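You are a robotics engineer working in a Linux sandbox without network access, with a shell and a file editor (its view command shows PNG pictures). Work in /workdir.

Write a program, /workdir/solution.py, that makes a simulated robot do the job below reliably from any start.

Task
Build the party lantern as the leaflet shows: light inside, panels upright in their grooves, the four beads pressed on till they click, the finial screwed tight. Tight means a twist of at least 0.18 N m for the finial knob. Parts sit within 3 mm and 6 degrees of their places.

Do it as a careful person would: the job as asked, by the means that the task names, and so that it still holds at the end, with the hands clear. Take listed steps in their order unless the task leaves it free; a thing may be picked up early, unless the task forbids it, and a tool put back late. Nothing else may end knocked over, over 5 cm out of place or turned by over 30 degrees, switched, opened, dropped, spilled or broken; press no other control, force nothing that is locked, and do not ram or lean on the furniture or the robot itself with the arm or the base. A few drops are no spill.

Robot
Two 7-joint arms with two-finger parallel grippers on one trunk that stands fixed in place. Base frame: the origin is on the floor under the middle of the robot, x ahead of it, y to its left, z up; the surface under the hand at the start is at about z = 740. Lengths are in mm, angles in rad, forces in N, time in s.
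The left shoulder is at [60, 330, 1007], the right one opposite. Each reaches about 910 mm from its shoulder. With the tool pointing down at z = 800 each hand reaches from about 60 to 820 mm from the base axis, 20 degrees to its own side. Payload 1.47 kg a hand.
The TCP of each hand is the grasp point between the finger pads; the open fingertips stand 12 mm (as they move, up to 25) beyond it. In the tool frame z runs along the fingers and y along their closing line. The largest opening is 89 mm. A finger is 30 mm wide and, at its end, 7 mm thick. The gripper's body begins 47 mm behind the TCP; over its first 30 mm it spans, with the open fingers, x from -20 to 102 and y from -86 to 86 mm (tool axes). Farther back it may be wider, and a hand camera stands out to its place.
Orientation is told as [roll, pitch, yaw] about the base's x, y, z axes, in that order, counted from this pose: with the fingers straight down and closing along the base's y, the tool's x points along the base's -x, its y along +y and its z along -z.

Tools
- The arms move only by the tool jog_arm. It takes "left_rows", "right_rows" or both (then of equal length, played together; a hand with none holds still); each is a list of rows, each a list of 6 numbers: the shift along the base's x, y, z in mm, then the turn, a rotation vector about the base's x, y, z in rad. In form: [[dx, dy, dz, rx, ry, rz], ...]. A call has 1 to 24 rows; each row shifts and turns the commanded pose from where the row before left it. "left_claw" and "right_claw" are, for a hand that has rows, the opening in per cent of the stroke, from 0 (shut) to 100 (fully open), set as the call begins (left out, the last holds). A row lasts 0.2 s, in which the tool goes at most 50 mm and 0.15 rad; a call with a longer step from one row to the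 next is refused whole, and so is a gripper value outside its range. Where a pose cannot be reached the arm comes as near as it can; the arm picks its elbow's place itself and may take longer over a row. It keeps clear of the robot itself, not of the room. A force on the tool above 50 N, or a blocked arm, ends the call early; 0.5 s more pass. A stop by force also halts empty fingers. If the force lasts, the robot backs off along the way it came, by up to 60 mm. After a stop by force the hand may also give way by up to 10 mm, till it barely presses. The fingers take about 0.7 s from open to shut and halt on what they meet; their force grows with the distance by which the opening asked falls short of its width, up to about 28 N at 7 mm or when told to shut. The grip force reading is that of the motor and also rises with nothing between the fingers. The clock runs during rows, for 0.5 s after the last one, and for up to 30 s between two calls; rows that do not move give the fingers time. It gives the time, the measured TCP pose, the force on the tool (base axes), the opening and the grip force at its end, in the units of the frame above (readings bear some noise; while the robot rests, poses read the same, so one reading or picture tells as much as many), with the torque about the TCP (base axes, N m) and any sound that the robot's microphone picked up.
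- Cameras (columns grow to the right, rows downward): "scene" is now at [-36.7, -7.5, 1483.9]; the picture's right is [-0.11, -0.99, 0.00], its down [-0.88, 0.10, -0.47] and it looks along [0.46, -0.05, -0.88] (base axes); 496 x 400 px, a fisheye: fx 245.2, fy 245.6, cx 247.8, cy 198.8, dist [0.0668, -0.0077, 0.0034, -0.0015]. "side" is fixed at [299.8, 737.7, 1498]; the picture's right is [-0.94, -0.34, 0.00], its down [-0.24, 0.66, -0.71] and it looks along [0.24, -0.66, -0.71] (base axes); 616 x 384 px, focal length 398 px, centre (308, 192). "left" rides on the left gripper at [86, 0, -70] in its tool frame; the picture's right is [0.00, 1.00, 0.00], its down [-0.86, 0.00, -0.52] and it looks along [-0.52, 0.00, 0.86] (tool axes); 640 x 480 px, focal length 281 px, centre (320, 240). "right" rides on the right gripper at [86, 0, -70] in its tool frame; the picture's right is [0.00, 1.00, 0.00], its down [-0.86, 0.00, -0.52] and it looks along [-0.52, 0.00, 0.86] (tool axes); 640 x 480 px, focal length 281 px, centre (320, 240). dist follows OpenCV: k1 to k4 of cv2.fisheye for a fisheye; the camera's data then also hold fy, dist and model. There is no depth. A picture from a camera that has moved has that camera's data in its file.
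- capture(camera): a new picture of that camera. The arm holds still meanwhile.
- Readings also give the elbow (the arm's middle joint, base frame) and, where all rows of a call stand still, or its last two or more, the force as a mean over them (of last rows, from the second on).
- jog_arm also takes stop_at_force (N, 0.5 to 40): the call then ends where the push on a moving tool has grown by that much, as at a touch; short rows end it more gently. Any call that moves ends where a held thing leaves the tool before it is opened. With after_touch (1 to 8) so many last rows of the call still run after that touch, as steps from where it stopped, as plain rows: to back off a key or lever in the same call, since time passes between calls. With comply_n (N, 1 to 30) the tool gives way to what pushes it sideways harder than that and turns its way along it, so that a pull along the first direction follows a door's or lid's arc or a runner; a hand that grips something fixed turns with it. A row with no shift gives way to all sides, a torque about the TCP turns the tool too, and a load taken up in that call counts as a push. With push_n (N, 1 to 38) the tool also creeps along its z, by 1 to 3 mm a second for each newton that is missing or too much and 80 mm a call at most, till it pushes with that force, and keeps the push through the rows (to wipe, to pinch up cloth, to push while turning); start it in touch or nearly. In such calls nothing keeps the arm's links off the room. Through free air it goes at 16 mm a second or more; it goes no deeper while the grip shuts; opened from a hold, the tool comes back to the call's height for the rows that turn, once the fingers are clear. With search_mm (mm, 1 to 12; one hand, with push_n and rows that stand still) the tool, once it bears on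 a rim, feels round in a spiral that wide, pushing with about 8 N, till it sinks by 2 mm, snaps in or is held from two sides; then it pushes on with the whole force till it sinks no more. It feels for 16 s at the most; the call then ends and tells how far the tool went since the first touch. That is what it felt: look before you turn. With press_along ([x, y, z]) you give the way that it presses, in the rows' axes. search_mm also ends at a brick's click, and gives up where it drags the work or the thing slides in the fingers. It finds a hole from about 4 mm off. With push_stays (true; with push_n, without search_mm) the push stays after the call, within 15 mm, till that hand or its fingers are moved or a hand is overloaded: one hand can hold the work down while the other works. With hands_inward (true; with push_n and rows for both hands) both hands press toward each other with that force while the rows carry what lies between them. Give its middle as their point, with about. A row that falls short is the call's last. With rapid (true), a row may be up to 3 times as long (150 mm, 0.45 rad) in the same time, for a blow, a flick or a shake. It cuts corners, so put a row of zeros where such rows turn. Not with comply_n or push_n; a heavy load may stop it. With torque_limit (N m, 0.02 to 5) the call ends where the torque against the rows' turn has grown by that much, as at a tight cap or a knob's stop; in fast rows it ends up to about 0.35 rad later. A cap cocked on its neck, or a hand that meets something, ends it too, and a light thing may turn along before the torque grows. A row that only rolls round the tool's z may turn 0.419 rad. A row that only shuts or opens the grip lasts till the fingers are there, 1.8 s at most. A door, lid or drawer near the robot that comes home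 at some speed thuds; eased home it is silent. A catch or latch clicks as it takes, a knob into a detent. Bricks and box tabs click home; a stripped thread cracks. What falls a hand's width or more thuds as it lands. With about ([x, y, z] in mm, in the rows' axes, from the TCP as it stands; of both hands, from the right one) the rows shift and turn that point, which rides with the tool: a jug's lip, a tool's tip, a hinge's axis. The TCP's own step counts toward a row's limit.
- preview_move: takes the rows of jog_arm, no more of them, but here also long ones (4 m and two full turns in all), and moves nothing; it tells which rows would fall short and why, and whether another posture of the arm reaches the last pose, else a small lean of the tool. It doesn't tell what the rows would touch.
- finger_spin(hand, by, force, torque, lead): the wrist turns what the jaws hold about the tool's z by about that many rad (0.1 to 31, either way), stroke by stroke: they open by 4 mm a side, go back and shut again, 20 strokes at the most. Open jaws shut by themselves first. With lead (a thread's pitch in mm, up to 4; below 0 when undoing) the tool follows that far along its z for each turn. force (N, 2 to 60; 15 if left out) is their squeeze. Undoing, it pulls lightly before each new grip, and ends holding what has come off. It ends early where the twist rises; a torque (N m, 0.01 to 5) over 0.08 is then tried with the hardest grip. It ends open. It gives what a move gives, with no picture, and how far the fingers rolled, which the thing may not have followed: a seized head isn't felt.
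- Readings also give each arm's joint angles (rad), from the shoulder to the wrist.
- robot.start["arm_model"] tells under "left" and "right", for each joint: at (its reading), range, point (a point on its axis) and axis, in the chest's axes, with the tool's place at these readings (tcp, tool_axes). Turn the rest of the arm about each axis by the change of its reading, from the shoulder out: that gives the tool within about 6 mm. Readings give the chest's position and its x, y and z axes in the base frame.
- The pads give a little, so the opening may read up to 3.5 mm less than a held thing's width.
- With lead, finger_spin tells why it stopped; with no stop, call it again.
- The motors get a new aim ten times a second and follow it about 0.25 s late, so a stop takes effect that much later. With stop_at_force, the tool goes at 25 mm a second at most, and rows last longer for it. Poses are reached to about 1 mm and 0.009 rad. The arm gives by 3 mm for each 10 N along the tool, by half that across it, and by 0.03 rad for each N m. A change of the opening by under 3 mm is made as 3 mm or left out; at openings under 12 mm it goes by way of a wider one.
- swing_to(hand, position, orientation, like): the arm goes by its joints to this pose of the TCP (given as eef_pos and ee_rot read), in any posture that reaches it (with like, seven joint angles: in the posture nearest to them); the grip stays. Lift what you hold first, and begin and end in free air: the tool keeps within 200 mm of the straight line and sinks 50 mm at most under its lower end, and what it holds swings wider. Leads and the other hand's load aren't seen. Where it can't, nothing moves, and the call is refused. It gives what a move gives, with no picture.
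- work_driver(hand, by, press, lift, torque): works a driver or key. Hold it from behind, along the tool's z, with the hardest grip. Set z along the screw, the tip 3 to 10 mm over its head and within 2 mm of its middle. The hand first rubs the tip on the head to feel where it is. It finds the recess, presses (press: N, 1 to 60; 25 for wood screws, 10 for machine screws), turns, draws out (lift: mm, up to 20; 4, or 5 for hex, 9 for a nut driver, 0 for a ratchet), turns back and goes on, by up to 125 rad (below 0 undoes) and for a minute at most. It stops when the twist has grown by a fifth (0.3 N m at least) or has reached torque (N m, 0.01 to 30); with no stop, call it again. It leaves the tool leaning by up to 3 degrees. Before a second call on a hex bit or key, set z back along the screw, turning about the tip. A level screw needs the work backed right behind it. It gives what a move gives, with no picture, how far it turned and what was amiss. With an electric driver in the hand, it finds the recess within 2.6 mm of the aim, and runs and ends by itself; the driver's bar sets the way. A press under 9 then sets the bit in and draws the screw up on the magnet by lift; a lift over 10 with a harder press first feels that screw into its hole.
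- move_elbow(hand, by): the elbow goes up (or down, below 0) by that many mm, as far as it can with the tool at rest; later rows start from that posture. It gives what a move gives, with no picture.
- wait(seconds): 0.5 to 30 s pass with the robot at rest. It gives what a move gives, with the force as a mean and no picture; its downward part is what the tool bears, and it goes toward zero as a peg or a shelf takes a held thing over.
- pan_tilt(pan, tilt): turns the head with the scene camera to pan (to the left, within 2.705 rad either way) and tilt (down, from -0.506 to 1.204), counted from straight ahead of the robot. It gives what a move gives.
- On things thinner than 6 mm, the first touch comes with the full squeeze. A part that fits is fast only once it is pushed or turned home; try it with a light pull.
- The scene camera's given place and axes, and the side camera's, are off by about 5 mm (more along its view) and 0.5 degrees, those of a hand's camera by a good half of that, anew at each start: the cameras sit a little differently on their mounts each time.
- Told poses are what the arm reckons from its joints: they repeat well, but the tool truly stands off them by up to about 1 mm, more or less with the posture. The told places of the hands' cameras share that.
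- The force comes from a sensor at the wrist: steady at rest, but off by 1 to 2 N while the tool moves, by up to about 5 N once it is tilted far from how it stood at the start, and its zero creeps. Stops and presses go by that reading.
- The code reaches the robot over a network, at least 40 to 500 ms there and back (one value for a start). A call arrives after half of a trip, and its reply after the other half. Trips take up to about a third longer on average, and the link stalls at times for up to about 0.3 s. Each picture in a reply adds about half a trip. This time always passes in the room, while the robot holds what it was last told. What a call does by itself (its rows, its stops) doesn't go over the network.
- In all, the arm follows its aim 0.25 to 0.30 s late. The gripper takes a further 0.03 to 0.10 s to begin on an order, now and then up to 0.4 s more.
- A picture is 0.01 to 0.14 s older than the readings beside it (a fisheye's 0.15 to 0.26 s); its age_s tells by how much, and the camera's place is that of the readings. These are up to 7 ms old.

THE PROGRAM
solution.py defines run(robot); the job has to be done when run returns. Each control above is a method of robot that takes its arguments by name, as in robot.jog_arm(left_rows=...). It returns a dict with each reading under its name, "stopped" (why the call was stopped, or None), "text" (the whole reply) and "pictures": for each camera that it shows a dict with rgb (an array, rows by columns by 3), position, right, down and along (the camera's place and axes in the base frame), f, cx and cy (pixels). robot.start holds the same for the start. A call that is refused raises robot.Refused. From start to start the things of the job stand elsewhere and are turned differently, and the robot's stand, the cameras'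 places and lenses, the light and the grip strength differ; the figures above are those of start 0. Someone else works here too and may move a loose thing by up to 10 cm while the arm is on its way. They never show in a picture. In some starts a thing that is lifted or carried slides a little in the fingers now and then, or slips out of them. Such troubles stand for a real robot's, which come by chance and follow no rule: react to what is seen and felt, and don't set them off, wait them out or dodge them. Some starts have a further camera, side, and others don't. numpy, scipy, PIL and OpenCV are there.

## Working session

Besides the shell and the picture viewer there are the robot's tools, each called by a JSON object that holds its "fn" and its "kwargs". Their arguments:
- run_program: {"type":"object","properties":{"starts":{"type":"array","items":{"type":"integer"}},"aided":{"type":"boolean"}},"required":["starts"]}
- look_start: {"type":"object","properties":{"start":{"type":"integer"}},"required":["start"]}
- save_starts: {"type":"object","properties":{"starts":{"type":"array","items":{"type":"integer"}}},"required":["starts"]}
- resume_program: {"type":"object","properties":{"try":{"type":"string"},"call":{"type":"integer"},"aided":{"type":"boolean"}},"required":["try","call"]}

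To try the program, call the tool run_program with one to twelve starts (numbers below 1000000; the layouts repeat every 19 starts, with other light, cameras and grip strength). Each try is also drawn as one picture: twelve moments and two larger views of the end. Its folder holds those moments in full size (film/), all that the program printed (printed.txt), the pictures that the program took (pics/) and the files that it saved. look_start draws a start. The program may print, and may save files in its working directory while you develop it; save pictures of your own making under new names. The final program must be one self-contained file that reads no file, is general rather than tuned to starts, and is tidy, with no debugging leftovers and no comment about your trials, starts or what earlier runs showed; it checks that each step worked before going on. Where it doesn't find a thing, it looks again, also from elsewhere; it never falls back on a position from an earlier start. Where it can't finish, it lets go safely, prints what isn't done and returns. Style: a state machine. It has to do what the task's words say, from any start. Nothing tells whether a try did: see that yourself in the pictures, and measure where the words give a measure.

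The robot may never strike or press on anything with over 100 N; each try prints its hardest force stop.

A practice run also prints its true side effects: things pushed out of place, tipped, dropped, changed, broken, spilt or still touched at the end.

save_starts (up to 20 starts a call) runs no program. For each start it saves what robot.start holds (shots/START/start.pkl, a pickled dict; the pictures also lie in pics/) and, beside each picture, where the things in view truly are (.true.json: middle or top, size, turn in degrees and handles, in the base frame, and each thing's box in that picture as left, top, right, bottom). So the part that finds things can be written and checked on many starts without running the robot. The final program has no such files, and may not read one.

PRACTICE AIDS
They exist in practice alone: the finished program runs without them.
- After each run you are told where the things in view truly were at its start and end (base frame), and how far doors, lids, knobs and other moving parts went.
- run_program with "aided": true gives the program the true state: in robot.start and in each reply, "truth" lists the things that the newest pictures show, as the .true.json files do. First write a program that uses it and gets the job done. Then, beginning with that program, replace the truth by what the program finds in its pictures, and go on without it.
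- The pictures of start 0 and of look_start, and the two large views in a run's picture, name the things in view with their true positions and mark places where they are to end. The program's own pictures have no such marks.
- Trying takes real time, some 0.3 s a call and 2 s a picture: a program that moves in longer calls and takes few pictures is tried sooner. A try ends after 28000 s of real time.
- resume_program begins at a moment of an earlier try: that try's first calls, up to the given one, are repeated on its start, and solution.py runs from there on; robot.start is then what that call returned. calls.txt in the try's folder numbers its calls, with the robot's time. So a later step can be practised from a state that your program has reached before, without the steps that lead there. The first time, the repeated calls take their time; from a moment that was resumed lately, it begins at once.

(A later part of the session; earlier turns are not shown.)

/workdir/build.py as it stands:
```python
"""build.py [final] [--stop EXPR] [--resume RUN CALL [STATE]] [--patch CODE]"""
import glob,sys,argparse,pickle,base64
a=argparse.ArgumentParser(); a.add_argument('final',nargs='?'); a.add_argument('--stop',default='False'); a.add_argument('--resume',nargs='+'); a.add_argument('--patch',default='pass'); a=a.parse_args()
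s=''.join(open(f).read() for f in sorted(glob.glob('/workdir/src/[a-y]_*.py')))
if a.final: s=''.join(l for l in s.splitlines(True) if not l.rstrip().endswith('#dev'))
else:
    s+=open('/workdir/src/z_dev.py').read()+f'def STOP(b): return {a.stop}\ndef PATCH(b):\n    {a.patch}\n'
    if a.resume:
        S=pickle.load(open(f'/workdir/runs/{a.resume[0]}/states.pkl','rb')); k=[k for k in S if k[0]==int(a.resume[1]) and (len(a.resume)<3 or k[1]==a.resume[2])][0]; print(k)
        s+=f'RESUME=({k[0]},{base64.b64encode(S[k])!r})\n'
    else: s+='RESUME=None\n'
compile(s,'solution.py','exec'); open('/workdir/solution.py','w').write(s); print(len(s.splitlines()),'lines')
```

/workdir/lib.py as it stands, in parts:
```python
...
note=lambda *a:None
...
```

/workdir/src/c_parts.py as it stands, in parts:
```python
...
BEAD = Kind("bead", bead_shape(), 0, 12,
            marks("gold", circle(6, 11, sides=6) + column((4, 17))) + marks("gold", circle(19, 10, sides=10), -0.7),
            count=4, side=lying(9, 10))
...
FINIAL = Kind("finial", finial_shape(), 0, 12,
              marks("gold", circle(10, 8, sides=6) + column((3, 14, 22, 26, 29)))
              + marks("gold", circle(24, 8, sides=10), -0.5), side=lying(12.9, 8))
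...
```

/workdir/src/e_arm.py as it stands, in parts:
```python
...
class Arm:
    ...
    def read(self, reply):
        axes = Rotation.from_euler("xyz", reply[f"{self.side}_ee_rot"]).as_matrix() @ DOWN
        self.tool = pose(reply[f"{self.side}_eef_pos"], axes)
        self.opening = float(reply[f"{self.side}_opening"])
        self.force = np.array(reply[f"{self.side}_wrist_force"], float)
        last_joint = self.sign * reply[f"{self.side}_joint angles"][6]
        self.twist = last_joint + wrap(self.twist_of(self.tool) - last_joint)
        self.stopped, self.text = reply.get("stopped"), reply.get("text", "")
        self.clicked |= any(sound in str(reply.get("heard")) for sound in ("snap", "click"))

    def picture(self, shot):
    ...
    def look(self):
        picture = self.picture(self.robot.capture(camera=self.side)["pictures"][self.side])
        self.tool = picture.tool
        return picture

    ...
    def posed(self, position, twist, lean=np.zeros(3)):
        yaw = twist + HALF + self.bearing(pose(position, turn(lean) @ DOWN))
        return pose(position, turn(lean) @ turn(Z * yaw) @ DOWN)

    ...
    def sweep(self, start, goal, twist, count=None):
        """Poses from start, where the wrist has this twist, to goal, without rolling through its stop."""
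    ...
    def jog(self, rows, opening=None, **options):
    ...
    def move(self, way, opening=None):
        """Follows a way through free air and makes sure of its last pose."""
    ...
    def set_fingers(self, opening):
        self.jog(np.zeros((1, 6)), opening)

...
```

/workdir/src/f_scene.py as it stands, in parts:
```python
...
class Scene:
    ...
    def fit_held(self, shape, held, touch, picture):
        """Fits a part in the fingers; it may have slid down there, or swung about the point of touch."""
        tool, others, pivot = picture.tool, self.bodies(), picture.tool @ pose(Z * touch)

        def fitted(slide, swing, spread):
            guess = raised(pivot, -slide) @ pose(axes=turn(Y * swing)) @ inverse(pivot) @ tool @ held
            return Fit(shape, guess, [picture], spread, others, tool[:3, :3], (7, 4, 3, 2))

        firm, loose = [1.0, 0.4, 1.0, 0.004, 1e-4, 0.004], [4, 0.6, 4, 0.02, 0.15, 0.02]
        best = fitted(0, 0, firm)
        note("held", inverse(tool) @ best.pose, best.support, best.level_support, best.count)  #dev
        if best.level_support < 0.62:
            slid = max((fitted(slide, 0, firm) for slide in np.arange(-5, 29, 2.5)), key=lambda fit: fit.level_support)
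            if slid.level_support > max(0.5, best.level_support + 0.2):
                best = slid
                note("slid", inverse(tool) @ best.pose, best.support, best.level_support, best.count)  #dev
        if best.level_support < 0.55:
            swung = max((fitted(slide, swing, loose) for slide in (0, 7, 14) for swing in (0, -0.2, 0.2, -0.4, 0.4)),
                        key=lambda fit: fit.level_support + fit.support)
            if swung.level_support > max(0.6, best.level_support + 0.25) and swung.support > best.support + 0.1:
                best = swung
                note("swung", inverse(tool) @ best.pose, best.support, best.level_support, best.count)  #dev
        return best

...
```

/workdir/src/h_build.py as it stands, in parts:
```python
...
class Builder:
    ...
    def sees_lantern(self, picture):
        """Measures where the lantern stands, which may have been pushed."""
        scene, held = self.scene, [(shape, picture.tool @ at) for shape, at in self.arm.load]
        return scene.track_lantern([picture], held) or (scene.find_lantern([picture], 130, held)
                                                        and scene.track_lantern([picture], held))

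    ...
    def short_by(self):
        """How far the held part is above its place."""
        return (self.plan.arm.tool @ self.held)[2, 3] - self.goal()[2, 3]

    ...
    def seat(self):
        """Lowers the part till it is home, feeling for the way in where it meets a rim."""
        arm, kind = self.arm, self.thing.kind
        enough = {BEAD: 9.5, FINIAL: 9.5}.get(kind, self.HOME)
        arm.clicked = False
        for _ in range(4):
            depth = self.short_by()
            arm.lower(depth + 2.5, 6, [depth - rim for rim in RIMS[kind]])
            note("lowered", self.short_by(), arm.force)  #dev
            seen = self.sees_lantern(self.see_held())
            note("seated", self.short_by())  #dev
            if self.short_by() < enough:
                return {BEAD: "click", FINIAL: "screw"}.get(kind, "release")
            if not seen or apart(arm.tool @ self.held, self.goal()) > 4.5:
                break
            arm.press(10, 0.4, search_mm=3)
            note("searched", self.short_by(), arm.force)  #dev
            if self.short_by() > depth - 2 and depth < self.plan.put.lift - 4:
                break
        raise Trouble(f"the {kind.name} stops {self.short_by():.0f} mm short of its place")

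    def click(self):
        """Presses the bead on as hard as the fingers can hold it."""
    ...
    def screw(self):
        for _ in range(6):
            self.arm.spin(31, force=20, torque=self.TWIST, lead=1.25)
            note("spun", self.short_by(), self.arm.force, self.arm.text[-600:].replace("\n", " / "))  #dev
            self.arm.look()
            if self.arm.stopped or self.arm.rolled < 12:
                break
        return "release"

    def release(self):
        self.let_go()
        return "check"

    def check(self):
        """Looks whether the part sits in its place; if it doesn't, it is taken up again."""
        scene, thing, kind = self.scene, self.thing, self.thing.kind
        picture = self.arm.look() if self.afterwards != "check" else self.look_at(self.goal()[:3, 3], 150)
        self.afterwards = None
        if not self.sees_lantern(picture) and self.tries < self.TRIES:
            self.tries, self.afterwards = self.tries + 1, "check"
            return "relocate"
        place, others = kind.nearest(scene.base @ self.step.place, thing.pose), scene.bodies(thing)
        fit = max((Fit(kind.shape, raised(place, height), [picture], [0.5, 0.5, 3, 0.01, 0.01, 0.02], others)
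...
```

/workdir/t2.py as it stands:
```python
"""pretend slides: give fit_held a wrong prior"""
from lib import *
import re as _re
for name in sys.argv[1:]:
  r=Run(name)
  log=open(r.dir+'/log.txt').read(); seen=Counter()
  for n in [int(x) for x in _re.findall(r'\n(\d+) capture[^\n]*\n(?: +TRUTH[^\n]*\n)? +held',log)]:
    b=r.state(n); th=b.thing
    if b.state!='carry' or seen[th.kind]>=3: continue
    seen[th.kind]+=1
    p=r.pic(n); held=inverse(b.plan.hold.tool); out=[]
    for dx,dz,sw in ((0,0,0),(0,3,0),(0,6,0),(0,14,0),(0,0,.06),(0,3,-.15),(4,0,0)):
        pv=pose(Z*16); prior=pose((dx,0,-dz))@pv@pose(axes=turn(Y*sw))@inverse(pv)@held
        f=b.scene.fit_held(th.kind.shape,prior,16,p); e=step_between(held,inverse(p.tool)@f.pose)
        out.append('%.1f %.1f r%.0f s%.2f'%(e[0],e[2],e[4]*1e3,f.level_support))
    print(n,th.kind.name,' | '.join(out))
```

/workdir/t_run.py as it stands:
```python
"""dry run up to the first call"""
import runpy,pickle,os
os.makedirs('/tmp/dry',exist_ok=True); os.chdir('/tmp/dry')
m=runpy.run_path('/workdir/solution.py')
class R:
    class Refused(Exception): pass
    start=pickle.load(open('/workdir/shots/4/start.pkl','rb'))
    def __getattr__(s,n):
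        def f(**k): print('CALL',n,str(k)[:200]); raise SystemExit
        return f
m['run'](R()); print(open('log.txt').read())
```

```bash
cd /workdir && python3 - <<'EOF'
def sub(f,a,b):
    s=open(f).read(); assert s.count(a)==1,(f,a,s.count(a)); open(f,'w').write(s.replace(a,b))
sub('src/f_scene.py','''        firm, loose = [1.0, 0.4, 1.0, 0.004, 1e-4, 0.004], [4, 0.6, 4, 0.02, 0.15, 0.02]
        best = fitted(0, 0, firm)
''','''        best = fitted(0, 0, [1.0, 0.4, 1.0, 0.004, 1e-4, 0.004])
''')
sub('src/f_scene.py','''            slid = max((fitted(slide, 0, firm) for slide in np.arange(-5, 29, 2.5)), key=lambda fit: fit.level_support)
''','''            slid = max((fitted(slide, 0, [0.3, 0.4, 2.0, 0.004, 1e-4, 0.004]) for slide in np.arange(-5, 29, 2.5)),
                       key=lambda fit: fit.level_support)
''')
sub('src/f_scene.py','''            swung = max((fitted(slide, swing, loose) for slide in (0, 7, 14) for swing in (0, -0.2, 0.2, -0.4, 0.4)),
                        key=lambda fit: fit.level_support + fit.support)
            if swung.level_support > max(0.6, best.level_support + 0.25) and swung.support > best.support + 0.1:''','''            swung = max((fitted(slide, swing, [4, 0.6, 4, 0.03, 0.15, 0.02])
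                         for slide in (0, 7, 14) for swing in (0, -0.2, 0.2, -0.4, 0.4)),
                        key=lambda fit: fit.level_support + fit.support)
            if swung.level_support > max(0.62, best.level_support + 0.25) and swung.support > best.support + 0.05:''')

# arm: torque, sounds in every reply
sub('src/e_arm.py','''        last_joint =''','''        self.torque = np.array(reply[f"{self.side}_ft_torque"], float)
        last_joint =''')
sub('src/e_arm.py','''        self.clicked |= any(sound in str(reply.get("heard")) for sound in ("snap", "click"))
''','''        self.listen(reply)

    def listen(self, reply):
        self.clicked |= any(sound in str(reply.get("heard")) for sound in ("snap", "click"))
''')
sub('src/e_arm.py','''        picture = self.picture(self.robot.capture(camera=self.side)["pictures"][self.side])
''','''        reply = self.robot.capture(camera=self.side)
        picture = self.picture(reply["pictures"][self.side])
        self.listen(reply)
''')
sub('src/h_build.py','''            if self.short_by() > depth - 2 and depth < self.plan.put.lift - 4:
                break
        raise''','''            if self.short_by() > depth - 2 and depth < self.plan.put.lift - 4:
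                break
        if self.tries > 1 and self.short_by() < 24 and kind not in (BEAD, FINIAL):
            return "release"        # it may have slid in the fingers unseen; the check will tell
        raise''')
sub('src/h_build.py','''            if self.arm.stopped or self.arm.rolled < 12:
                break
        return "release"
''','''            if self.arm.stopped or self.arm.rolled < 12:
                break
        return "tighten"

    def tighten(self):
        """Turns the finial with the hardest grip, and reads the twist."""
        arm = self.arm
        for limit in (0.12, 0.22):
            arm.move(arm.sweep(arm.aim, arm.posed(arm.aim[:3, 3], 1.0), arm.twist), self.width + 10)
            arm.set_fingers(0)
            note("before", arm.torque, arm.tool)  #dev
            arm.jog([[0, 0, 0, 0, 0, -0.035]] * 24, torque_limit=limit)
            note("after", arm.torque, arm.tool)  #dev
            self.sees_lantern(arm.look())
            arm.set_fingers(self.width + 10)
        return "release"
''')
EOF
python3 build.py && python3 t_run.py | tail -8; python3 t2.py 010_start12 | grep -E "bead|frame|panel"
```

```text
1917 lines
CALL jog_arm {'right_rows': [[0.0, 0.0, 30.950000000000045, 0.0, 0.0, 0.0], [0.0, 0.0, 30.950000000000045, 0.0, 0.0, 0.0], [0.0, 0.0, 0.0, 0.0, 0.0, 0.0], [-10.878571428571433, -28.542857142857144, 0.0, 8.49873073
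stopped for development
== begin call 0 clock 0 real 0 cpu 1 light 17 tries 0
     find lantern (487.8,3.2,747.9 y28.0 t0.3) 0.90 (487.8,3.2,747.9 y28.0 t0.3) 0.90 (487.8,3.3,747.9 y28.0 t0.3) 0.90 (487.7,3.2,747.9 y28.0 t0.3) 0.90
== measure call 0 clock 0 real 1 cpu 2 light 17 tries 0

164 panel 2.3 -0.2 r-0 s0.70 | 2.6 -0.6 r-0 s0.76 | 2.7 -0.5 r1 s0.75 | 2.7 -0.5 r1 s0.75 | 3.7 -0.9 r60 s0.39 | -11.1 -3.3 r-150 s0.04 | 2.6 -0.5 r0 s0.75
189 panel -1.4 -0.0 r0 s0.52 | -1.0 -0.6 r0 s0.58 | 0.4 -3.1 r-0 s0.26 | -0.4 -12.3 r-0 s0.15 | 4.9 2.4 r60 s0.31 | -12.8 -2.8 r-150 s0.02 | 2.7 1.3 r0 s0.11
217 panel 3.2 -1.0 r4 s0.68 | 1.3 -1.4 r-0 s0.05 | 3.2 -1.0 r4 s0.69 | 3.2 -1.0 r4 s0.68 | 3.2 -1.0 r4 s0.69 | -10.9 -3.2 r-150 s0.12 | 2.8 -0.8 r0 s0.57
264 top frame 0.8 -0.1 r0 s0.76 | 0.8 -0.1 r0 s0.75 | 0.9 -0.1 r0 s0.76 | 0.9 -0.1 r0 s0.75 | 0.5 0.2 r1 s0.71 | -2.8 -3.0 r-150 s0.44 | 0.9 -0.2 r0 s0.75
285 bead -0.0 0.4 r-0 s0.66 | 1.2 -1.1 r-0 s0.71 | 0.0 0.3 r-0 s0.68 | 0.0 0.3 r0 s0.68 | 0.5 0.3 r60 s0.69 | 0.3 -1.3 r-150 s0.62 | 1.4 -1.1 r-0 s0.71
315 bead 1.9 1.1 r0 s0.59 | 3.0 -0.3 r0 s0.69 | 0.0 3.8 r0 s0.64 | -0.0 3.9 r0 s0.61 | 2.4 1.1 r60 s0.67 | -1.6 4.8 r-150 s0.63 | 3.2 -0.4 r0 s0.66
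349 bead 0.5 0.8 r0 s0.74 | 1.5 -0.4 r0 s0.78 | 0.1 1.2 r0 s0.73 | 0.2 1.1 r0 s0.73 | 1.0 0.8 r60 s0.79 | 0.9 -1.0 r-150 s0.70 | 1.8 -0.6 r-0 s0.76
```

{"fn": "run_program", "kwargs": {"starts": [5,7,8,11,13,15,17,18,0,1,10,16], "aided": true}}

```text
start 5: the program ran to its end; ended at 613 s after 381 calls; force stops 0; side effects: none; picture: runs/011_start5/film.png
truly, at the start (base frame, mm): lantern base middle [440.0, -50.0, 822.0], turned -90.0 degrees; battery light middle [224.0, -388.0, 768.0], turned 93.0 degrees; lantern post middle [310.0, 105.0, 804.0], turned -90.0 degrees; lantern post middle [370.0, 105.0, 804.0], turned -90.0 degrees; lantern post middle [430.0, 105.0, 804.0], turned -90.0 degrees; lantern post middle [490.0, 105.0, 804.0], turned -90.0 degrees; blossom panel middle [309.0, 235.0, 799.0], turned -90.0 degrees; blossom panel middle [369.0, 235.0, 799.0], turned -90.0 degrees; blossom panel middle [429.0, 235.0, 799.0], turned -90.0 degrees; blossom panel middle [489.0, 235.0, 799.0], turned -90.0 degrees; top frame middle [478.0, -235.0, 755.0], turned -90.0 degrees; large roof middle [313.0, -245.0, 804.0], turned -90.0 degrees; small roof middle [699.0, -380.0, 753.0], turned 103.0 degrees; corner bead middle [395.0, 145.0, 759.0], turned 70.0 degrees; corner bead middle [227.0, 234.0, 750.0], turned -151.0 degrees; corner bead middle [266.0, 171.0, 759.0], turned -4.0 degrees
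truly, at the end (base frame, mm): lantern base middle [442.0, -46.0, 822.0], turned -90.0 degrees; battery light middle [443.0, -45.0, 792.0], turned -151.0 degrees; lantern post middle [498.0, -101.0, 816.0], turned -91.0 degrees; lantern post middle [387.0, 9.0, 816.0], turned -89.0 degrees; lantern post middle [388.0, -101.0, 816.0], turned -89.0 degrees; lantern post middle [497.0, 9.0, 816.0], turned -92.0 degrees; blossom panel middle [443.0, -100.0, 819.0], turned 0.0 degrees; blossom panel middle [388.0, -45.0, 819.0], turned 90.0 degrees; blossom panel middle [442.0, 10.0, 819.0], turned 0.0 degrees; blossom panel middle [497.0, -46.0, 819.0], turned 91.0 degrees; top frame middle [442.0, -46.0, 877.0], turned 0.0 degrees; large roof middle [313.0, -245.0, 804.0], turned -90.0 degrees; small roof middle [699.0, -380.0, 753.0], turned 103.0 degrees; corner bead middle [227.0, 234.0, 750.0], turned -151.0 degrees; corner bead middle [387.0, 9.0, 895.0], turned 35.0 degrees; corner bead middle [497.0, 9.0, 894.0], turned -123.0 degrees
choose: there is no way to take the bead
choose: there is no way to take the bead
choose: there is no way to take the bead
Not done: bead (2), large roof (1), small roof (1), finial (1)

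start 7: the program ran to its end; ended at 727 s after 409 calls; force stops 0; side effects: none; picture: runs/011_start7/film.png
truly, at the start (base frame, mm): lantern base middle [440.0, -50.0, 822.0], turned -90.0 degrees; battery light middle [244.0, -383.0, 772.0], turned 25.0 degrees; lantern post middle [310.0, 105.0, 804.0], turned -90.0 degrees; lantern post middle [370.0, 105.0, 804.0], turned -90.0 degrees; lantern post middle [430.0, 105.0, 804.0], turned -90.0 degrees; lantern post middle [490.0, 105.0, 804.0], turned -90.0 degrees; blossom panel middle [309.0, 235.0, 799.0], turned -90.0 degrees; blossom panel middle [369.0, 235.0, 799.0], turned -90.0 degrees; blossom panel middle [429.0, 235.0, 799.0], turned -90.0 degrees; blossom panel middle [489.0, 235.0, 799.0], turned -90.0 degrees; top frame middle [499.0, -222.0, 755.0], turned 85.0 degrees; large roof middle [310.0, -265.0, 804.0], turned 171.0 degrees; small roof middle [550.0, -372.0, 762.0], turned -103.0 degrees; corner bead middle [275.0, 161.0, 759.0], turned -14.0 degrees; corner bead middle [229.0, 162.0, 750.0], turned 112.0 degrees; corner bead middle [266.0, 100.0, 759.0], turned 98.0 degrees
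truly, at the end (base frame, mm): lantern base middle [442.0, -47.0, 822.0], turned -89.0 degrees; battery light middle [442.0, -46.0, 792.0], turned 100.0 degrees; lantern post middle [497.0, -101.0, 816.0], turned -92.0 degrees; lantern post middle [386.0, 8.0, 816.0], turned -88.0 degrees; lantern post middle [388.0, -102.0, 816.0], turned -88.0 degrees; lantern post middle [496.0, 9.0, 816.0], turned -91.0 degrees; blossom panel middle [443.0, -101.0, 819.0], turned 1.0 degrees; blossom panel middle [388.0, -47.0, 819.0], turned 90.0 degrees; blossom panel middle [442.0, 9.0, 819.0], turned 1.0 degrees; blossom panel middle [497.0, -46.0, 819.0], turned 91.0 degrees; top frame middle [442.0, -47.0, 877.0], turned -179.0 degrees; large roof middle [310.0, -265.0, 804.0], turned 171.0 degrees; small roof middle [550.0, -372.0, 762.0], turned -103.0 degrees; corner bead middle [386.0, 8.0, 895.0], turned -7.0 degrees; corner bead middle [300.0, -47.0, 759.0], turned 46.0 degrees; corner bead middle [387.0, -103.0, 894.0], turned 107.0 degrees
carry: the left arm fell short of its pose
carry: the left arm fell short of its pose
carry: the left arm fell short of its pose
carry: the left arm fell short of its pose
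carry: the left arm fell short of its pose
carry: the left arm fell short of its pose
carry: the left arm fell short of its pose
carry: the left arm fell short of its pose
Not done: bead (1), large roof (1), small roof (1), finial (1)

start 8: the program ran to its end; ended at 1067 s after 510 calls; force stops 0; side effects: none; picture: runs/011_start8/film.png
truly, at the start (base frame, mm): lantern base middle [389.0, -23.0, 822.0], turned 7.0 degrees; battery light middle [418.0, -406.0, 769.0], turned 7.0 degrees; lantern post middle [296.0, 143.0, 804.0], turned -91.0 degrees; lantern post middle [356.0, 143.0, 804.0], turned -91.0 degrees; lantern post middle [416.0, 142.0, 804.0], turned -91.0 degrees; lantern post middle [476.0, 141.0, 804.0], turned -91.0 degrees; blossom panel middle [296.0, 273.0, 799.0], turned -91.0 degrees; blossom panel middle [356.0, 273.0, 799.0], turned -91.0 degrees; blossom panel middle [416.0, 272.0, 799.0], turned -91.0 degrees; blossom panel middle [476.0, 271.0, 799.0], turned -91.0 degrees; top frame middle [459.0, -199.0, 755.0], turned -91.0 degrees; large roof middle [294.0, -207.0, 804.0], turned -91.0 degrees; small roof middle [624.0, -334.0, 753.0], turned -62.0 degrees; corner bead middle [367.0, 104.0, 759.0], turned 55.0 degrees; corner bead middle [274.0, -100.0, 759.0], turned 16.0 degrees; corner bead middle [237.0, 159.0, 759.0], turned 56.0 degrees
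truly, at the end (base frame, mm): lantern base middle [387.0, -24.0, 822.0], turned 0.0 degrees; battery light middle [387.0, -24.0, 792.0], turned 108.0 degrees; lantern post middle [333.0, -79.0, 816.0], turned -89.0 degrees; lantern post middle [332.0, 31.0, 816.0], turned -90.0 degrees; lantern post middle [442.0, 32.0, 816.0], turned -90.0 degrees; lantern post middle [443.0, -78.0, 816.0], turned -88.0 degrees; blossom panel middle [332.0, -24.0, 819.0], turned 91.0 degrees; blossom panel middle [387.0, 30.0, 819.0], turned 0.0 degrees; blossom panel middle [443.0, -23.0, 819.0], turned 90.0 degrees; blossom panel middle [388.0, -79.0, 819.0], turned 0.0 degrees; top frame middle [387.0, -24.0, 877.0], turned 0.0 degrees; large roof middle [387.0, -24.0, 930.0], turned -91.0 degrees; small roof middle [387.0, -25.0, 964.0], turned -1.0 degrees; corner bead middle [442.0, 32.0, 894.0], turned 16.0 degrees; corner bead middle [332.0, 31.0, 895.0], turned -88.0 degrees; corner bead middle [443.0, -78.0, 894.0], turned 43.0 degrees
grasp: the small roof did not come up
The lantern is built.

start 11: the program ran to its end; ended at 622 s after 307 calls; force stops 2, the hardest at 59 N; side effects: none; picture: runs/011_start11/film.png
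truly, at the start (base frame, mm): lantern base middle [494.0, 17.0, 822.0], turned -23.0 degrees; battery light middle [371.0, -299.0, 772.0], turned 2.0 degrees; lantern post middle [360.0, 155.0, 804.0], turned -90.0 degrees; lantern post middle [420.0, 155.0, 804.0], turned -90.0 degrees; lantern post middle [480.0, 155.0, 804.0], turned -90.0 degrees; lantern post middle [540.0, 155.0, 804.0], turned -90.0 degrees; blossom panel middle [359.0, 285.0, 799.0], turned -90.0 degrees; blossom panel middle [419.0, 285.0, 799.0], turned -90.0 degrees; blossom panel middle [479.0, 285.0, 799.0], turned -90.0 degrees; blossom panel middle [539.0, 285.0, 799.0], turned -90.0 degrees; top frame middle [525.0, -204.0, 755.0], turned -90.0 degrees; large roof middle [372.0, -187.0, 804.0], turned -90.0 degrees; small roof middle [679.0, -394.0, 753.0], turned 146.0 degrees; corner bead middle [276.0, -16.0, 750.0], turned 176.0 degrees; corner bead middle [311.0, 296.0, 759.0], turned -32.0 degrees; corner bead middle [326.0, 113.0, 759.0], turned -69.0 degrees
truly, at the end (base frame, mm): lantern base middle [500.0, 24.0, 822.0], turned -24.0 degrees; battery light middle [500.0, 23.0, 792.0], turned 31.0 degrees; lantern post middle [427.0, -5.0, 816.0], turned -113.0 degrees; lantern post middle [471.0, 96.0, 816.0], turned -111.0 degrees; lantern post middle [572.0, 52.0, 816.0], turned 157.0 degrees; lantern post middle [529.0, -49.0, 816.0], turned -114.0 degrees; blossom panel middle [359.0, 285.0, 800.0], turned -90.0 degrees; blossom panel middle [445.0, -14.0, 817.0], turned -46.0 degrees; blossom panel middle [521.0, 74.0, 819.0], turned -24.0 degrees; blossom panel middle [551.0, 1.0, 819.0], turned -113.0 degrees; top frame middle [525.0, -204.0, 755.0], turned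 -90.0 degrees; large roof middle [372.0, -187.0, 804.0], turned -90.0 degrees; small roof middle [679.0, -394.0, 753.0], turned 146.0 degrees; corner bead middle [276.0, -16.0, 750.0], turned 176.0 degrees; corner bead middle [311.0, 296.0, 759.0], turned -32.0 degrees; corner bead middle [326.0, 113.0, 759.0], turned -69.0 degrees
take_stock: the posts and panels were not found
grasp: the left arm was stopped: stopped in row 1 (left hand): the held thing left the tool; the commanded pose is now the measured one
seat: the panel stops 91 mm short of its place
seat: the panel stops 43 mm short of its place
seat: the panel stops 36 mm short of its place
check: the panel is 4 mm off its place
grasp: the left arm was stopped: stopped in row 1 (left hand): the force on the tool passed its limit at 58 N (the readings are from after the stop); the commanded pose is now the measured one
grasp: the left arm was stopped: stopped in row 1 (left hand): the force on the tool passed its limit at 59 N (the readings are from after the stop); the commanded pose is now the measured one
Not done: panel (2), top frame (1), bead (4), large roof (1), small roof (1), finial (1)

start 13: the program ran to its end; ended at 1182 s after 630 calls; force stops 0; side effects: none; picture: runs/011_start13/film.png
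truly, at the start (base frame, mm): lantern base middle [513.0, 22.0, 822.0], turned 82.0 degrees; battery light middle [414.0, -345.0, 772.0], turned -93.0 degrees; lantern post middle [414.0, 165.0, 804.0], turned -89.0 degrees; lantern post middle [474.0, 167.0, 804.0], turned -89.0 degrees; lantern post middle [534.0, 168.0, 804.0], turned -89.0 degrees; lantern post middle [594.0, 169.0, 804.0], turned -89.0 degrees; blossom panel middle [411.0, 295.0, 799.0], turned -89.0 degrees; blossom panel middle [471.0, 296.0, 799.0], turned -89.0 degrees; blossom panel middle [531.0, 298.0, 799.0], turned -89.0 degrees; blossom panel middle [591.0, 299.0, 799.0], turned -89.0 degrees; top frame middle [589.0, -171.0, 755.0], turned -89.0 degrees; large roof middle [424.0, -184.0, 804.0], turned -89.0 degrees; small roof middle [663.0, -375.0, 761.0], turned 104.0 degrees; corner bead middle [379.0, 141.0, 759.0], turned -145.0 degrees; corner bead middle [330.0, -9.0, 750.0], turned 174.0 degrees; corner bead middle [361.0, 211.0, 759.0], turned -84.0 degrees
truly, at the end (base frame, mm): lantern base middle [532.0, 27.0, 822.0], turned 72.0 degrees; battery light middle [533.0, 27.0, 792.0], turned -52.0 degrees; lantern post middle [462.0, -8.0, 816.0], turned 162.0 degrees; lantern post middle [498.0, 97.0, 816.0], turned -19.0 degrees; lantern post middle [567.0, -43.0, 816.0], turned -110.0 degrees; lantern post middle [602.0, 61.0, 816.0], turned -19.0 degrees; blossom panel middle [515.0, -24.0, 819.0], turned -18.0 degrees; blossom panel middle [481.0, 44.0, 819.0], turned 71.0 degrees; blossom panel middle [549.0, 78.0, 819.0], turned 161.0 degrees; blossom panel middle [585.0, 9.0, 819.0], turned -109.0 degrees; top frame middle [532.0, 27.0, 877.0], turned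 -19.0 degrees; large roof middle [532.0, 27.0, 930.0], turned -110.0 degrees; small roof middle [532.0, 27.0, 964.0], turned 161.0 degrees; corner bead middle [602.0, 62.0, 894.0], turned -160.0 degrees; corner bead middle [497.0, 97.0, 894.0], turned -117.0 degrees; corner bead middle [567.0, -42.0, 894.0], turned -103.0 degrees
seat: the post stops 2 mm short of its place
carry: the right arm was stopped: stopped in row 4 (right hand): the held thing left the tool; the commanded pose is now the measured one
grasp: the top frame did not come up
grasp: the fingers met something beside the bead
grasp: the fingers met something beside the bead
grasp: the finial is not between the fingers
grasp: the finial is not between the fingers
The lantern is built.

start 15: the program ran to its end; ended at 872 s after 512 calls; force stops 0; side effects: none; picture: runs/011_start15/film.png
truly, at the start (base frame, mm): lantern base middle [583.0, 10.0, 822.0], turned 87.0 degrees; battery light middle [571.0, -362.0, 772.0], turned -70.0 degrees; lantern post middle [465.0, 120.0, 804.0], turned -90.0 degrees; lantern post middle [525.0, 119.0, 804.0], turned -90.0 degrees; lantern post middle [585.0, 119.0, 804.0], turned -90.0 degrees; lantern post middle [645.0, 118.0, 804.0], turned -90.0 degrees; blossom panel middle [464.0, 250.0, 799.0], turned -90.0 degrees; blossom panel middle [524.0, 249.0, 799.0], turned -90.0 degrees; blossom panel middle [584.0, 249.0, 799.0], turned -90.0 degrees; blossom panel middle [644.0, 248.0, 799.0], turned -90.0 degrees; top frame middle [652.0, -208.0, 755.0], turned 172.0 degrees; large roof middle [465.0, -230.0, 804.0], turned -90.0 degrees; small roof middle [678.0, -369.0, 762.0], turned 21.0 degrees; corner bead middle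 [379.0, 150.0, 750.0], turned -34.0 degrees; corner bead middle [486.0, 322.0, 759.0], turned 2.0 degrees; corner bead middle [475.0, -77.0, 759.0], turned -179.0 degrees
truly, at the end (base frame, mm): lantern base middle [579.0, 10.0, 822.0], turned 87.0 degrees; battery light middle [578.0, 10.0, 792.0], turned 2.0 degrees; lantern post middle [631.0, -48.0, 816.0], turned -92.0 degrees; lantern post middle [527.0, 68.0, 816.0], turned -94.0 degrees; lantern post middle [521.0, -42.0, 816.0], turned 177.0 degrees; lantern post middle [637.0, 62.0, 816.0], turned -94.0 degrees; blossom panel middle [576.0, -45.0, 819.0], turned -3.0 degrees; blossom panel middle [523.0, 13.0, 819.0], turned 87.0 degrees; blossom panel middle [581.0, 65.0, 819.0], turned -3.0 degrees; blossom panel middle [633.0, 8.0, 819.0], turned 87.0 degrees; top frame middle [578.0, 11.0, 877.0], turned 177.0 degrees; large roof middle [578.0, 11.0, 930.0], turned -94.0 degrees; small roof middle [577.0, 12.0, 964.0], turned 86.0 degrees; corner bead middle [521.0, -42.0, 894.0], turned -21.0 degrees; corner bead middle [637.0, 62.0, 894.0], turned -60.0 degrees; corner bead middle [527.0, 68.0, 894.0], turned 145.0 degrees
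release: the right arm fell short of its pose
inspect: the right arm fell short of its pose
inspect: the right arm fell short of its pose
inspect: the right arm fell short of its pose
inspect: the right arm fell short of its pose
inspect: the right arm fell short of its pose
inspect: the right arm fell short of its pose
inspect: the right arm fell short of its pose
Not done: finial (1)

start 17: the program ran to its end; ended at 919 s after 542 calls; force stops 0; side effects: none; picture: runs/011_start17/film.png
truly, at the start (base frame, mm): lantern base middle [453.0, 88.0, 822.0], turned 178.0 degrees; battery light middle [412.0, -297.0, 772.0], turned -70.0 degrees; lantern post middle [358.0, 211.0, 804.0], turned -88.0 degrees; lantern post middle [418.0, 213.0, 804.0], turned -88.0 degrees; lantern post middle [478.0, 215.0, 804.0], turned -88.0 degrees; lantern post middle [538.0, 217.0, 804.0], turned -88.0 degrees; blossom panel middle [352.0, 341.0, 799.0], turned -88.0 degrees; blossom panel middle [412.0, 343.0, 799.0], turned -88.0 degrees; blossom panel middle [472.0, 345.0, 799.0], turned -88.0 degrees; blossom panel middle [532.0, 347.0, 799.0], turned -88.0 degrees; top frame middle [537.0, -123.0, 755.0], turned -88.0 degrees; large roof middle [343.0, -162.0, 804.0], turned -176.0 degrees; small roof middle [578.0, -288.0, 762.0], turned -100.0 degrees; corner bead middle [317.0, 275.0, 759.0], turned -137.0 degrees; corner bead middle [294.0, 60.0, 759.0], turned -93.0 degrees; corner bead middle [404.0, 266.0, 759.0], turned 104.0 degrees
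truly, at the end (base frame, mm): lantern base middle [456.0, 86.0, 822.0], turned 178.0 degrees; battery light middle [457.0, 86.0, 792.0], turned -12.0 degrees; lantern post middle [399.0, 33.0, 816.0], turned -93.0 degrees; lantern post middle [403.0, 142.0, 816.0], turned -2.0 degrees; lantern post middle [509.0, 29.0, 816.0], turned 180.0 degrees; lantern post middle [513.0, 139.0, 816.0], turned 179.0 degrees; blossom panel middle [455.0, 30.0, 819.0], turned -2.0 degrees; blossom panel middle [402.0, 87.0, 819.0], turned 88.0 degrees; blossom panel middle [458.0, 140.0, 819.0], turned -2.0 degrees; blossom panel middle [512.0, 84.0, 819.0], turned 88.0 degrees; top frame middle [457.0, 86.0, 877.0], turned -92.0 degrees; large roof middle [457.0, 87.0, 930.0], turned 177.0 degrees; small roof middle [458.0, 87.0, 964.0], turned -92.0 degrees; corner bead middle [509.0, 29.0, 894.0], turned -127.0 degrees; corner bead middle [399.0, 33.0, 894.0], turned -83.0 degrees; corner bead middle [513.0, 139.0, 894.0], turned 28.0 degrees
check: the bead is 4 mm off its place
release: the right arm fell short of its pose
inspect: the right arm fell short of its pose
inspect: the right arm fell short of its pose
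inspect: the right arm fell short of its pose
inspect: the right arm fell short of its pose
inspect: the right arm fell short of its pose
inspect: the right arm fell short of its pose
inspect: the right arm fell short of its pose
Not done: finial (1)

start 18: the program ran to its end; ended at 644 s after 316 calls; force stops 0; side effects: none; picture: runs/011_start18/film.png
truly, at the start (base frame, mm): lantern base middle [436.0, 32.0, 822.0], turned -21.0 degrees; battery light middle [322.0, -323.0, 772.0], turned -13.0 degrees; lantern post middle [310.0, 155.0, 804.0], turned -90.0 degrees; lantern post middle [370.0, 155.0, 804.0], turned -90.0 degrees; lantern post middle [430.0, 155.0, 804.0], turned -90.0 degrees; lantern post middle [490.0, 155.0, 804.0], turned -90.0 degrees; blossom panel middle [309.0, 285.0, 799.0], turned -90.0 degrees; blossom panel middle [369.0, 285.0, 799.0], turned -90.0 degrees; blossom panel middle [429.0, 285.0, 799.0], turned -90.0 degrees; blossom panel middle [489.0, 285.0, 799.0], turned -90.0 degrees; top frame middle [518.0, -163.0, 755.0], turned 1.0 degrees; large roof middle [283.0, -174.0, 804.0], turned -90.0 degrees; small roof middle [519.0, -369.0, 762.0], turned 168.0 degrees; corner bead middle [307.0, 364.0, 759.0], turned -122.0 degrees; corner bead middle [286.0, 263.0, 759.0], turned 4.0 degrees; corner bead middle [227.0, 184.0, 750.0], turned 123.0 degrees
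truly, at the end (base frame, mm): lantern base middle [440.0, 33.0, 822.0], turned -21.0 degrees; battery light middle [441.0, 33.0, 792.0], turned 21.0 degrees; lantern post middle [472.0, -38.0, 816.0], turned -22.0 degrees; lantern post middle [369.0, 1.0, 816.0], turned -110.0 degrees; lantern post middle [408.0, 104.0, 816.0], turned -112.0 degrees; lantern post middle [511.0, 65.0, 816.0], turned -21.0 degrees; blossom panel middle [312.0, 257.0, 800.0], turned -90.0 degrees; blossom panel middle [388.0, 53.0, 819.0], turned 69.0 degrees; blossom panel middle [460.0, 84.0, 819.0], turned 160.0 degrees; blossom panel middle [491.0, 13.0, 819.0], turned -110.0 degrees; top frame middle [519.0, -163.0, 755.0], turned 1.0 degrees; large roof middle [284.0, -174.0, 804.0], turned -90.0 degrees; small roof middle [520.0, -369.0, 762.0], turned 168.0 degrees; corner bead middle [307.0, 364.0, 759.0], turned -122.0 degrees; corner bead middle [286.0, 263.0, 759.0], turned 4.0 degrees; corner bead middle [227.0, 184.0, 750.0], turned 123.0 degrees
seat: the panel stops 99 mm short of its place
seat: the panel stops 93 mm short of its place
seat: the panel stops 90 mm short of its place
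seat: the panel stops 91 mm short of its place
seat: the panel stops 92 mm short of its place
seat: the panel stops 92 mm short of its place
seat: the panel stops 91 mm short of its place
seat: the panel stops 92 mm short of its place
seat: the panel stops 92 mm short of its place
Not done: panel (1), top frame (1), bead (4), large roof (1), small roof (1), finial (1)

start 0: the program ran to its end; ended at 652 s after 345 calls; force stops 0; side effects: none; picture: runs/011_start0/film.png
truly, at the start (base frame, mm): lantern base middle [542.0, 142.0, 822.0], turned -88.0 degrees; battery light middle [373.0, -258.0, 768.0], turned 118.0 degrees; lantern post middle [408.0, 293.0, 804.0], turned -88.0 degrees; lantern post middle [468.0, 295.0, 804.0], turned -88.0 degrees; lantern post middle [528.0, 297.0, 804.0], turned -88.0 degrees; lantern post middle [588.0, 299.0, 804.0], turned -88.0 degrees; blossom panel middle [402.0, 423.0, 799.0], turned -88.0 degrees; blossom panel middle [462.0, 425.0, 799.0], turned -88.0 degrees; blossom panel middle [522.0, 427.0, 799.0], turned -88.0 degrees; blossom panel middle [582.0, 428.0, 799.0], turned -88.0 degrees; top frame middle [586.0, -42.0, 755.0], turned -88.0 degrees; large roof middle [420.0, -36.0, 804.0], turned 82.0 degrees; small roof middle [666.0, -240.0, 761.0], turned -86.0 degrees; corner bead middle [351.0, 305.0, 759.0], turned 140.0 degrees; corner bead middle [439.0, 371.0, 759.0], turned -100.0 degrees; corner bead middle [322.0, 382.0, 749.0], turned 68.0 degrees
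truly, at the end (base frame, mm): lantern base middle [545.0, 143.0, 822.0], turned -88.0 degrees; battery light middle [546.0, 143.0, 792.0], turned -172.0 degrees; lantern post middle [602.0, 90.0, 816.0], turned -89.0 degrees; lantern post middle [489.0, 197.0, 816.0], turned 2.0 degrees; lantern post middle [492.0, 87.0, 816.0], turned -178.0 degrees; lantern post middle [599.0, 199.0, 816.0], turned 1.0 degrees; blossom panel middle [547.0, 88.0, 819.0], turned 2.0 degrees; blossom panel middle [490.0, 142.0, 819.0], turned 92.0 degrees; blossom panel middle [544.0, 197.0, 819.0], turned -179.0 degrees; blossom panel middle [601.0, 144.0, 819.0], turned -89.0 degrees; top frame middle [545.0, 143.0, 877.0], turned 2.0 degrees; large roof middle [420.0, -36.0, 804.0], turned 82.0 degrees; small roof middle [666.0, -241.0, 761.0], turned -87.0 degrees; corner bead middle [488.0, 196.0, 894.0], turned 124.0 degrees; corner bead middle [598.0, 200.0, 894.0], turned -168.0 degrees; corner bead middle [322.0, 382.0, 749.0], turned 68.0 degrees
choose: there is no way to take the bead
choose: there is no way to take the bead
choose: there is no way to take the bead
choose: there is no way to take the bead
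Not done: bead (2), large roof (1), small roof (1), finial (1)

start 1: the program ran to its end; ended at 711 s after 372 calls; force stops 0; side effects: none; picture: runs/011_start1/film.png
truly, at the start (base frame, mm): lantern base middle [435.0, 17.0, 822.0], turned -89.0 degrees; battery light middle [317.0, -345.0, 772.0], turned -120.0 degrees; lantern post middle [301.0, 169.0, 804.0], turned -89.0 degrees; lantern post middle [361.0, 171.0, 804.0], turned -89.0 degrees; lantern post middle [421.0, 172.0, 804.0], turned -89.0 degrees; lantern post middle [481.0, 174.0, 804.0], turned -89.0 degrees; blossom panel middle [296.0, 299.0, 799.0], turned -89.0 degrees; blossom panel middle [356.0, 300.0, 799.0], turned -89.0 degrees; blossom panel middle [416.0, 302.0, 799.0], turned -89.0 degrees; blossom panel middle [476.0, 304.0, 799.0], turned -89.0 degrees; top frame middle [478.0, -167.0, 755.0], turned -89.0 degrees; large roof middle [289.0, -192.0, 804.0], turned -95.0 degrees; small roof middle [458.0, -361.0, 762.0], turned 176.0 degrees; corner bead middle [230.0, 244.0, 759.0], turned 90.0 degrees; corner bead middle [311.0, 135.0, 759.0], turned 160.0 degrees; corner bead middle [222.0, 60.0, 749.0], turned -90.0 degrees
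truly, at the end (base frame, mm): lantern base middle [434.0, 18.0, 822.0], turned -88.0 degrees; battery light middle [434.0, 19.0, 792.0], turned -55.0 degrees; lantern post middle [491.0, -35.0, 816.0], turned -88.0 degrees; lantern post middle [378.0, 72.0, 816.0], turned -91.0 degrees; lantern post middle [381.0, -38.0, 816.0], turned -87.0 degrees; lantern post middle [487.0, 75.0, 816.0], turned -90.0 degrees; blossom panel middle [435.0, -36.0, 819.0], turned 2.0 degrees; blossom panel middle [378.0, 17.0, 819.0], turned 91.0 degrees; blossom panel middle [432.0, 73.0, 819.0], turned 1.0 degrees; blossom panel middle [488.0, 20.0, 819.0], turned 92.0 degrees; top frame middle [434.0, 19.0, 877.0], turned 2.0 degrees; large roof middle [288.0, -193.0, 804.0], turned -95.0 degrees; small roof middle [458.0, -361.0, 762.0], turned 177.0 degrees; corner bead middle [380.0, -38.0, 894.0], turned 58.0 degrees; corner bead middle [488.0, 75.0, 894.0], turned -105.0 degrees; corner bead middle [222.0, 60.0, 749.0], turned -90.0 degrees
grasp: the bead is not between the fingers
choose: there is no way to take the bead
choose: there is no way to take the bead
choose: there is no way to take the bead
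choose: there is no way to take the bead
Not done: bead (1), large roof (1), small roof (1), finial (1)

start 10: the program ran to its end; ended at 722 s after 349 calls; force stops 0; side effects: none; picture: runs/011_start10/film.png
truly, at the start (base frame, mm): lantern base middle [640.0, 0.0, 822.0], turned -90.0 degrees; battery light middle [491.0, -346.0, 772.0], turned -95.0 degrees; lantern post middle [510.0, 155.0, 804.0], turned -90.0 degrees; lantern post middle [570.0, 155.0, 804.0], turned -90.0 degrees; lantern post middle [630.0, 155.0, 804.0], turned -90.0 degrees; lantern post middle [690.0, 155.0, 804.0], turned -90.0 degrees; blossom panel middle [509.0, 285.0, 799.0], turned -90.0 degrees; blossom panel middle [569.0, 285.0, 799.0], turned -90.0 degrees; blossom panel middle [629.0, 285.0, 799.0], turned -90.0 degrees; blossom panel middle [689.0, 285.0, 799.0], turned -90.0 degrees; top frame middle [656.0, -229.0, 755.0], turned -91.0 degrees; large roof middle [484.0, -187.0, 804.0], turned 85.0 degrees; small roof middle [738.0, -387.0, 761.0], turned -121.0 degrees; corner bead middle [461.0, 335.0, 759.0], turned 25.0 degrees; corner bead middle [460.0, 133.0, 759.0], turned 81.0 degrees; corner bead middle [429.0, -42.0, 749.0], turned 87.0 degrees
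truly, at the end (base frame, mm): lantern base middle [636.0, 24.0, 822.0], turned -101.0 degrees; battery light middle [636.0, 24.0, 792.0], turned -38.0 degrees; lantern post middle [680.0, -40.0, 816.0], turned -11.0 degrees; lantern post middle [593.0, 89.0, 816.0], turned 169.0 degrees; lantern post middle [572.0, -19.0, 816.0], turned -101.0 degrees; lantern post middle [701.0, 67.0, 816.0], turned 166.0 degrees; blossom panel middle [583.0, 36.0, 819.0], turned -101.0 degrees; blossom panel middle [583.0, 152.0, 773.0], turned -175.0 degrees; blossom panel middle [647.0, 79.0, 819.0], turned 169.0 degrees; blossom panel middle [690.0, 14.0, 819.0], turned -101.0 degrees; top frame middle [656.0, -229.0, 755.0], turned -91.0 degrees; large roof middle [484.0, -187.0, 804.0], turned 85.0 degrees; small roof middle [738.0, -387.0, 761.0], turned -121.0 degrees; corner bead middle [460.0, 335.0, 759.0], turned 25.0 degrees; corner bead middle [459.0, 133.0, 759.0], turned 81.0 degrees; corner bead middle [429.0, -42.0, 749.0], turned 88.0 degrees
seat: the post stops 9 mm short of its place
seat: the panel stops 4 mm short of its place
carry: the left arm was stopped: stopped in row 13 (left hand): the held thing left the tool; the commanded pose is now the measured one
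search: the panel was not found
search: the panel was not found
Not done: panel (1), top frame (1), bead (4), large roof (1), small roof (1), finial (1)

start 16: the program ran to its end; ended at 900 s after 503 calls; force stops 0; side effects: none; picture: runs/011_start16/film.png
truly, at the start (base frame, mm): lantern base middle [580.0, 83.0, 822.0], turned -92.0 degrees; battery light middle [397.0, -210.0, 772.0], turned 148.0 degrees; lantern post middle [455.0, 242.0, 804.0], turned -92.0 degrees; lantern post middle [515.0, 240.0, 804.0], turned -92.0 degrees; lantern post middle [575.0, 238.0, 804.0], turned -92.0 degrees; lantern post middle [635.0, 236.0, 804.0], turned -92.0 degrees; blossom panel middle [458.0, 372.0, 799.0], turned -92.0 degrees; blossom panel middle [518.0, 370.0, 799.0], turned -92.0 degrees; blossom panel middle [578.0, 368.0, 799.0], turned -92.0 degrees; blossom panel middle [638.0, 366.0, 799.0], turned -92.0 degrees; top frame middle [612.0, -103.0, 755.0], turned -92.0 degrees; large roof middle [447.0, -108.0, 804.0], turned -92.0 degrees; small roof middle [643.0, -309.0, 761.0], turned 152.0 degrees; corner bead middle [439.0, -13.0, 759.0], turned 122.0 degrees; corner bead middle [398.0, 82.0, 759.0], turned 63.0 degrees; corner bead middle [495.0, 189.0, 759.0], turned -43.0 degrees
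truly, at the end (base frame, mm): lantern base middle [579.0, 84.0, 822.0], turned -92.0 degrees; battery light middle [579.0, 85.0, 792.0], turned 147.0 degrees; lantern post middle [632.0, 27.0, 816.0], turned -92.0 degrees; lantern post middle [526.0, 141.0, 816.0], turned -3.0 degrees; lantern post middle [522.0, 31.0, 816.0], turned 179.0 degrees; lantern post middle [636.0, 137.0, 816.0], turned -4.0 degrees; blossom panel middle [577.0, 29.0, 819.0], turned -2.0 degrees; blossom panel middle [524.0, 85.0, 819.0], turned 88.0 degrees; blossom panel middle [581.0, 139.0, 819.0], turned 178.0 degrees; blossom panel middle [634.0, 82.0, 819.0], turned -92.0 degrees; top frame middle [579.0, 84.0, 877.0], turned 87.0 degrees; large roof middle [579.0, 84.0, 930.0], turned -94.0 degrees; small roof middle [579.0, 84.0, 964.0], turned 176.0 degrees; corner bead middle [522.0, 31.0, 894.0], turned 106.0 degrees; corner bead middle [636.0, 137.0, 894.0], turned 72.0 degrees; corner bead middle [632.0, 27.0, 894.0], turned -115.0 degrees
grasp: the right arm was stopped: stopped in row 1 (right hand): the held thing left the tool; the commanded pose is now the measured one
The lantern is built.
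```

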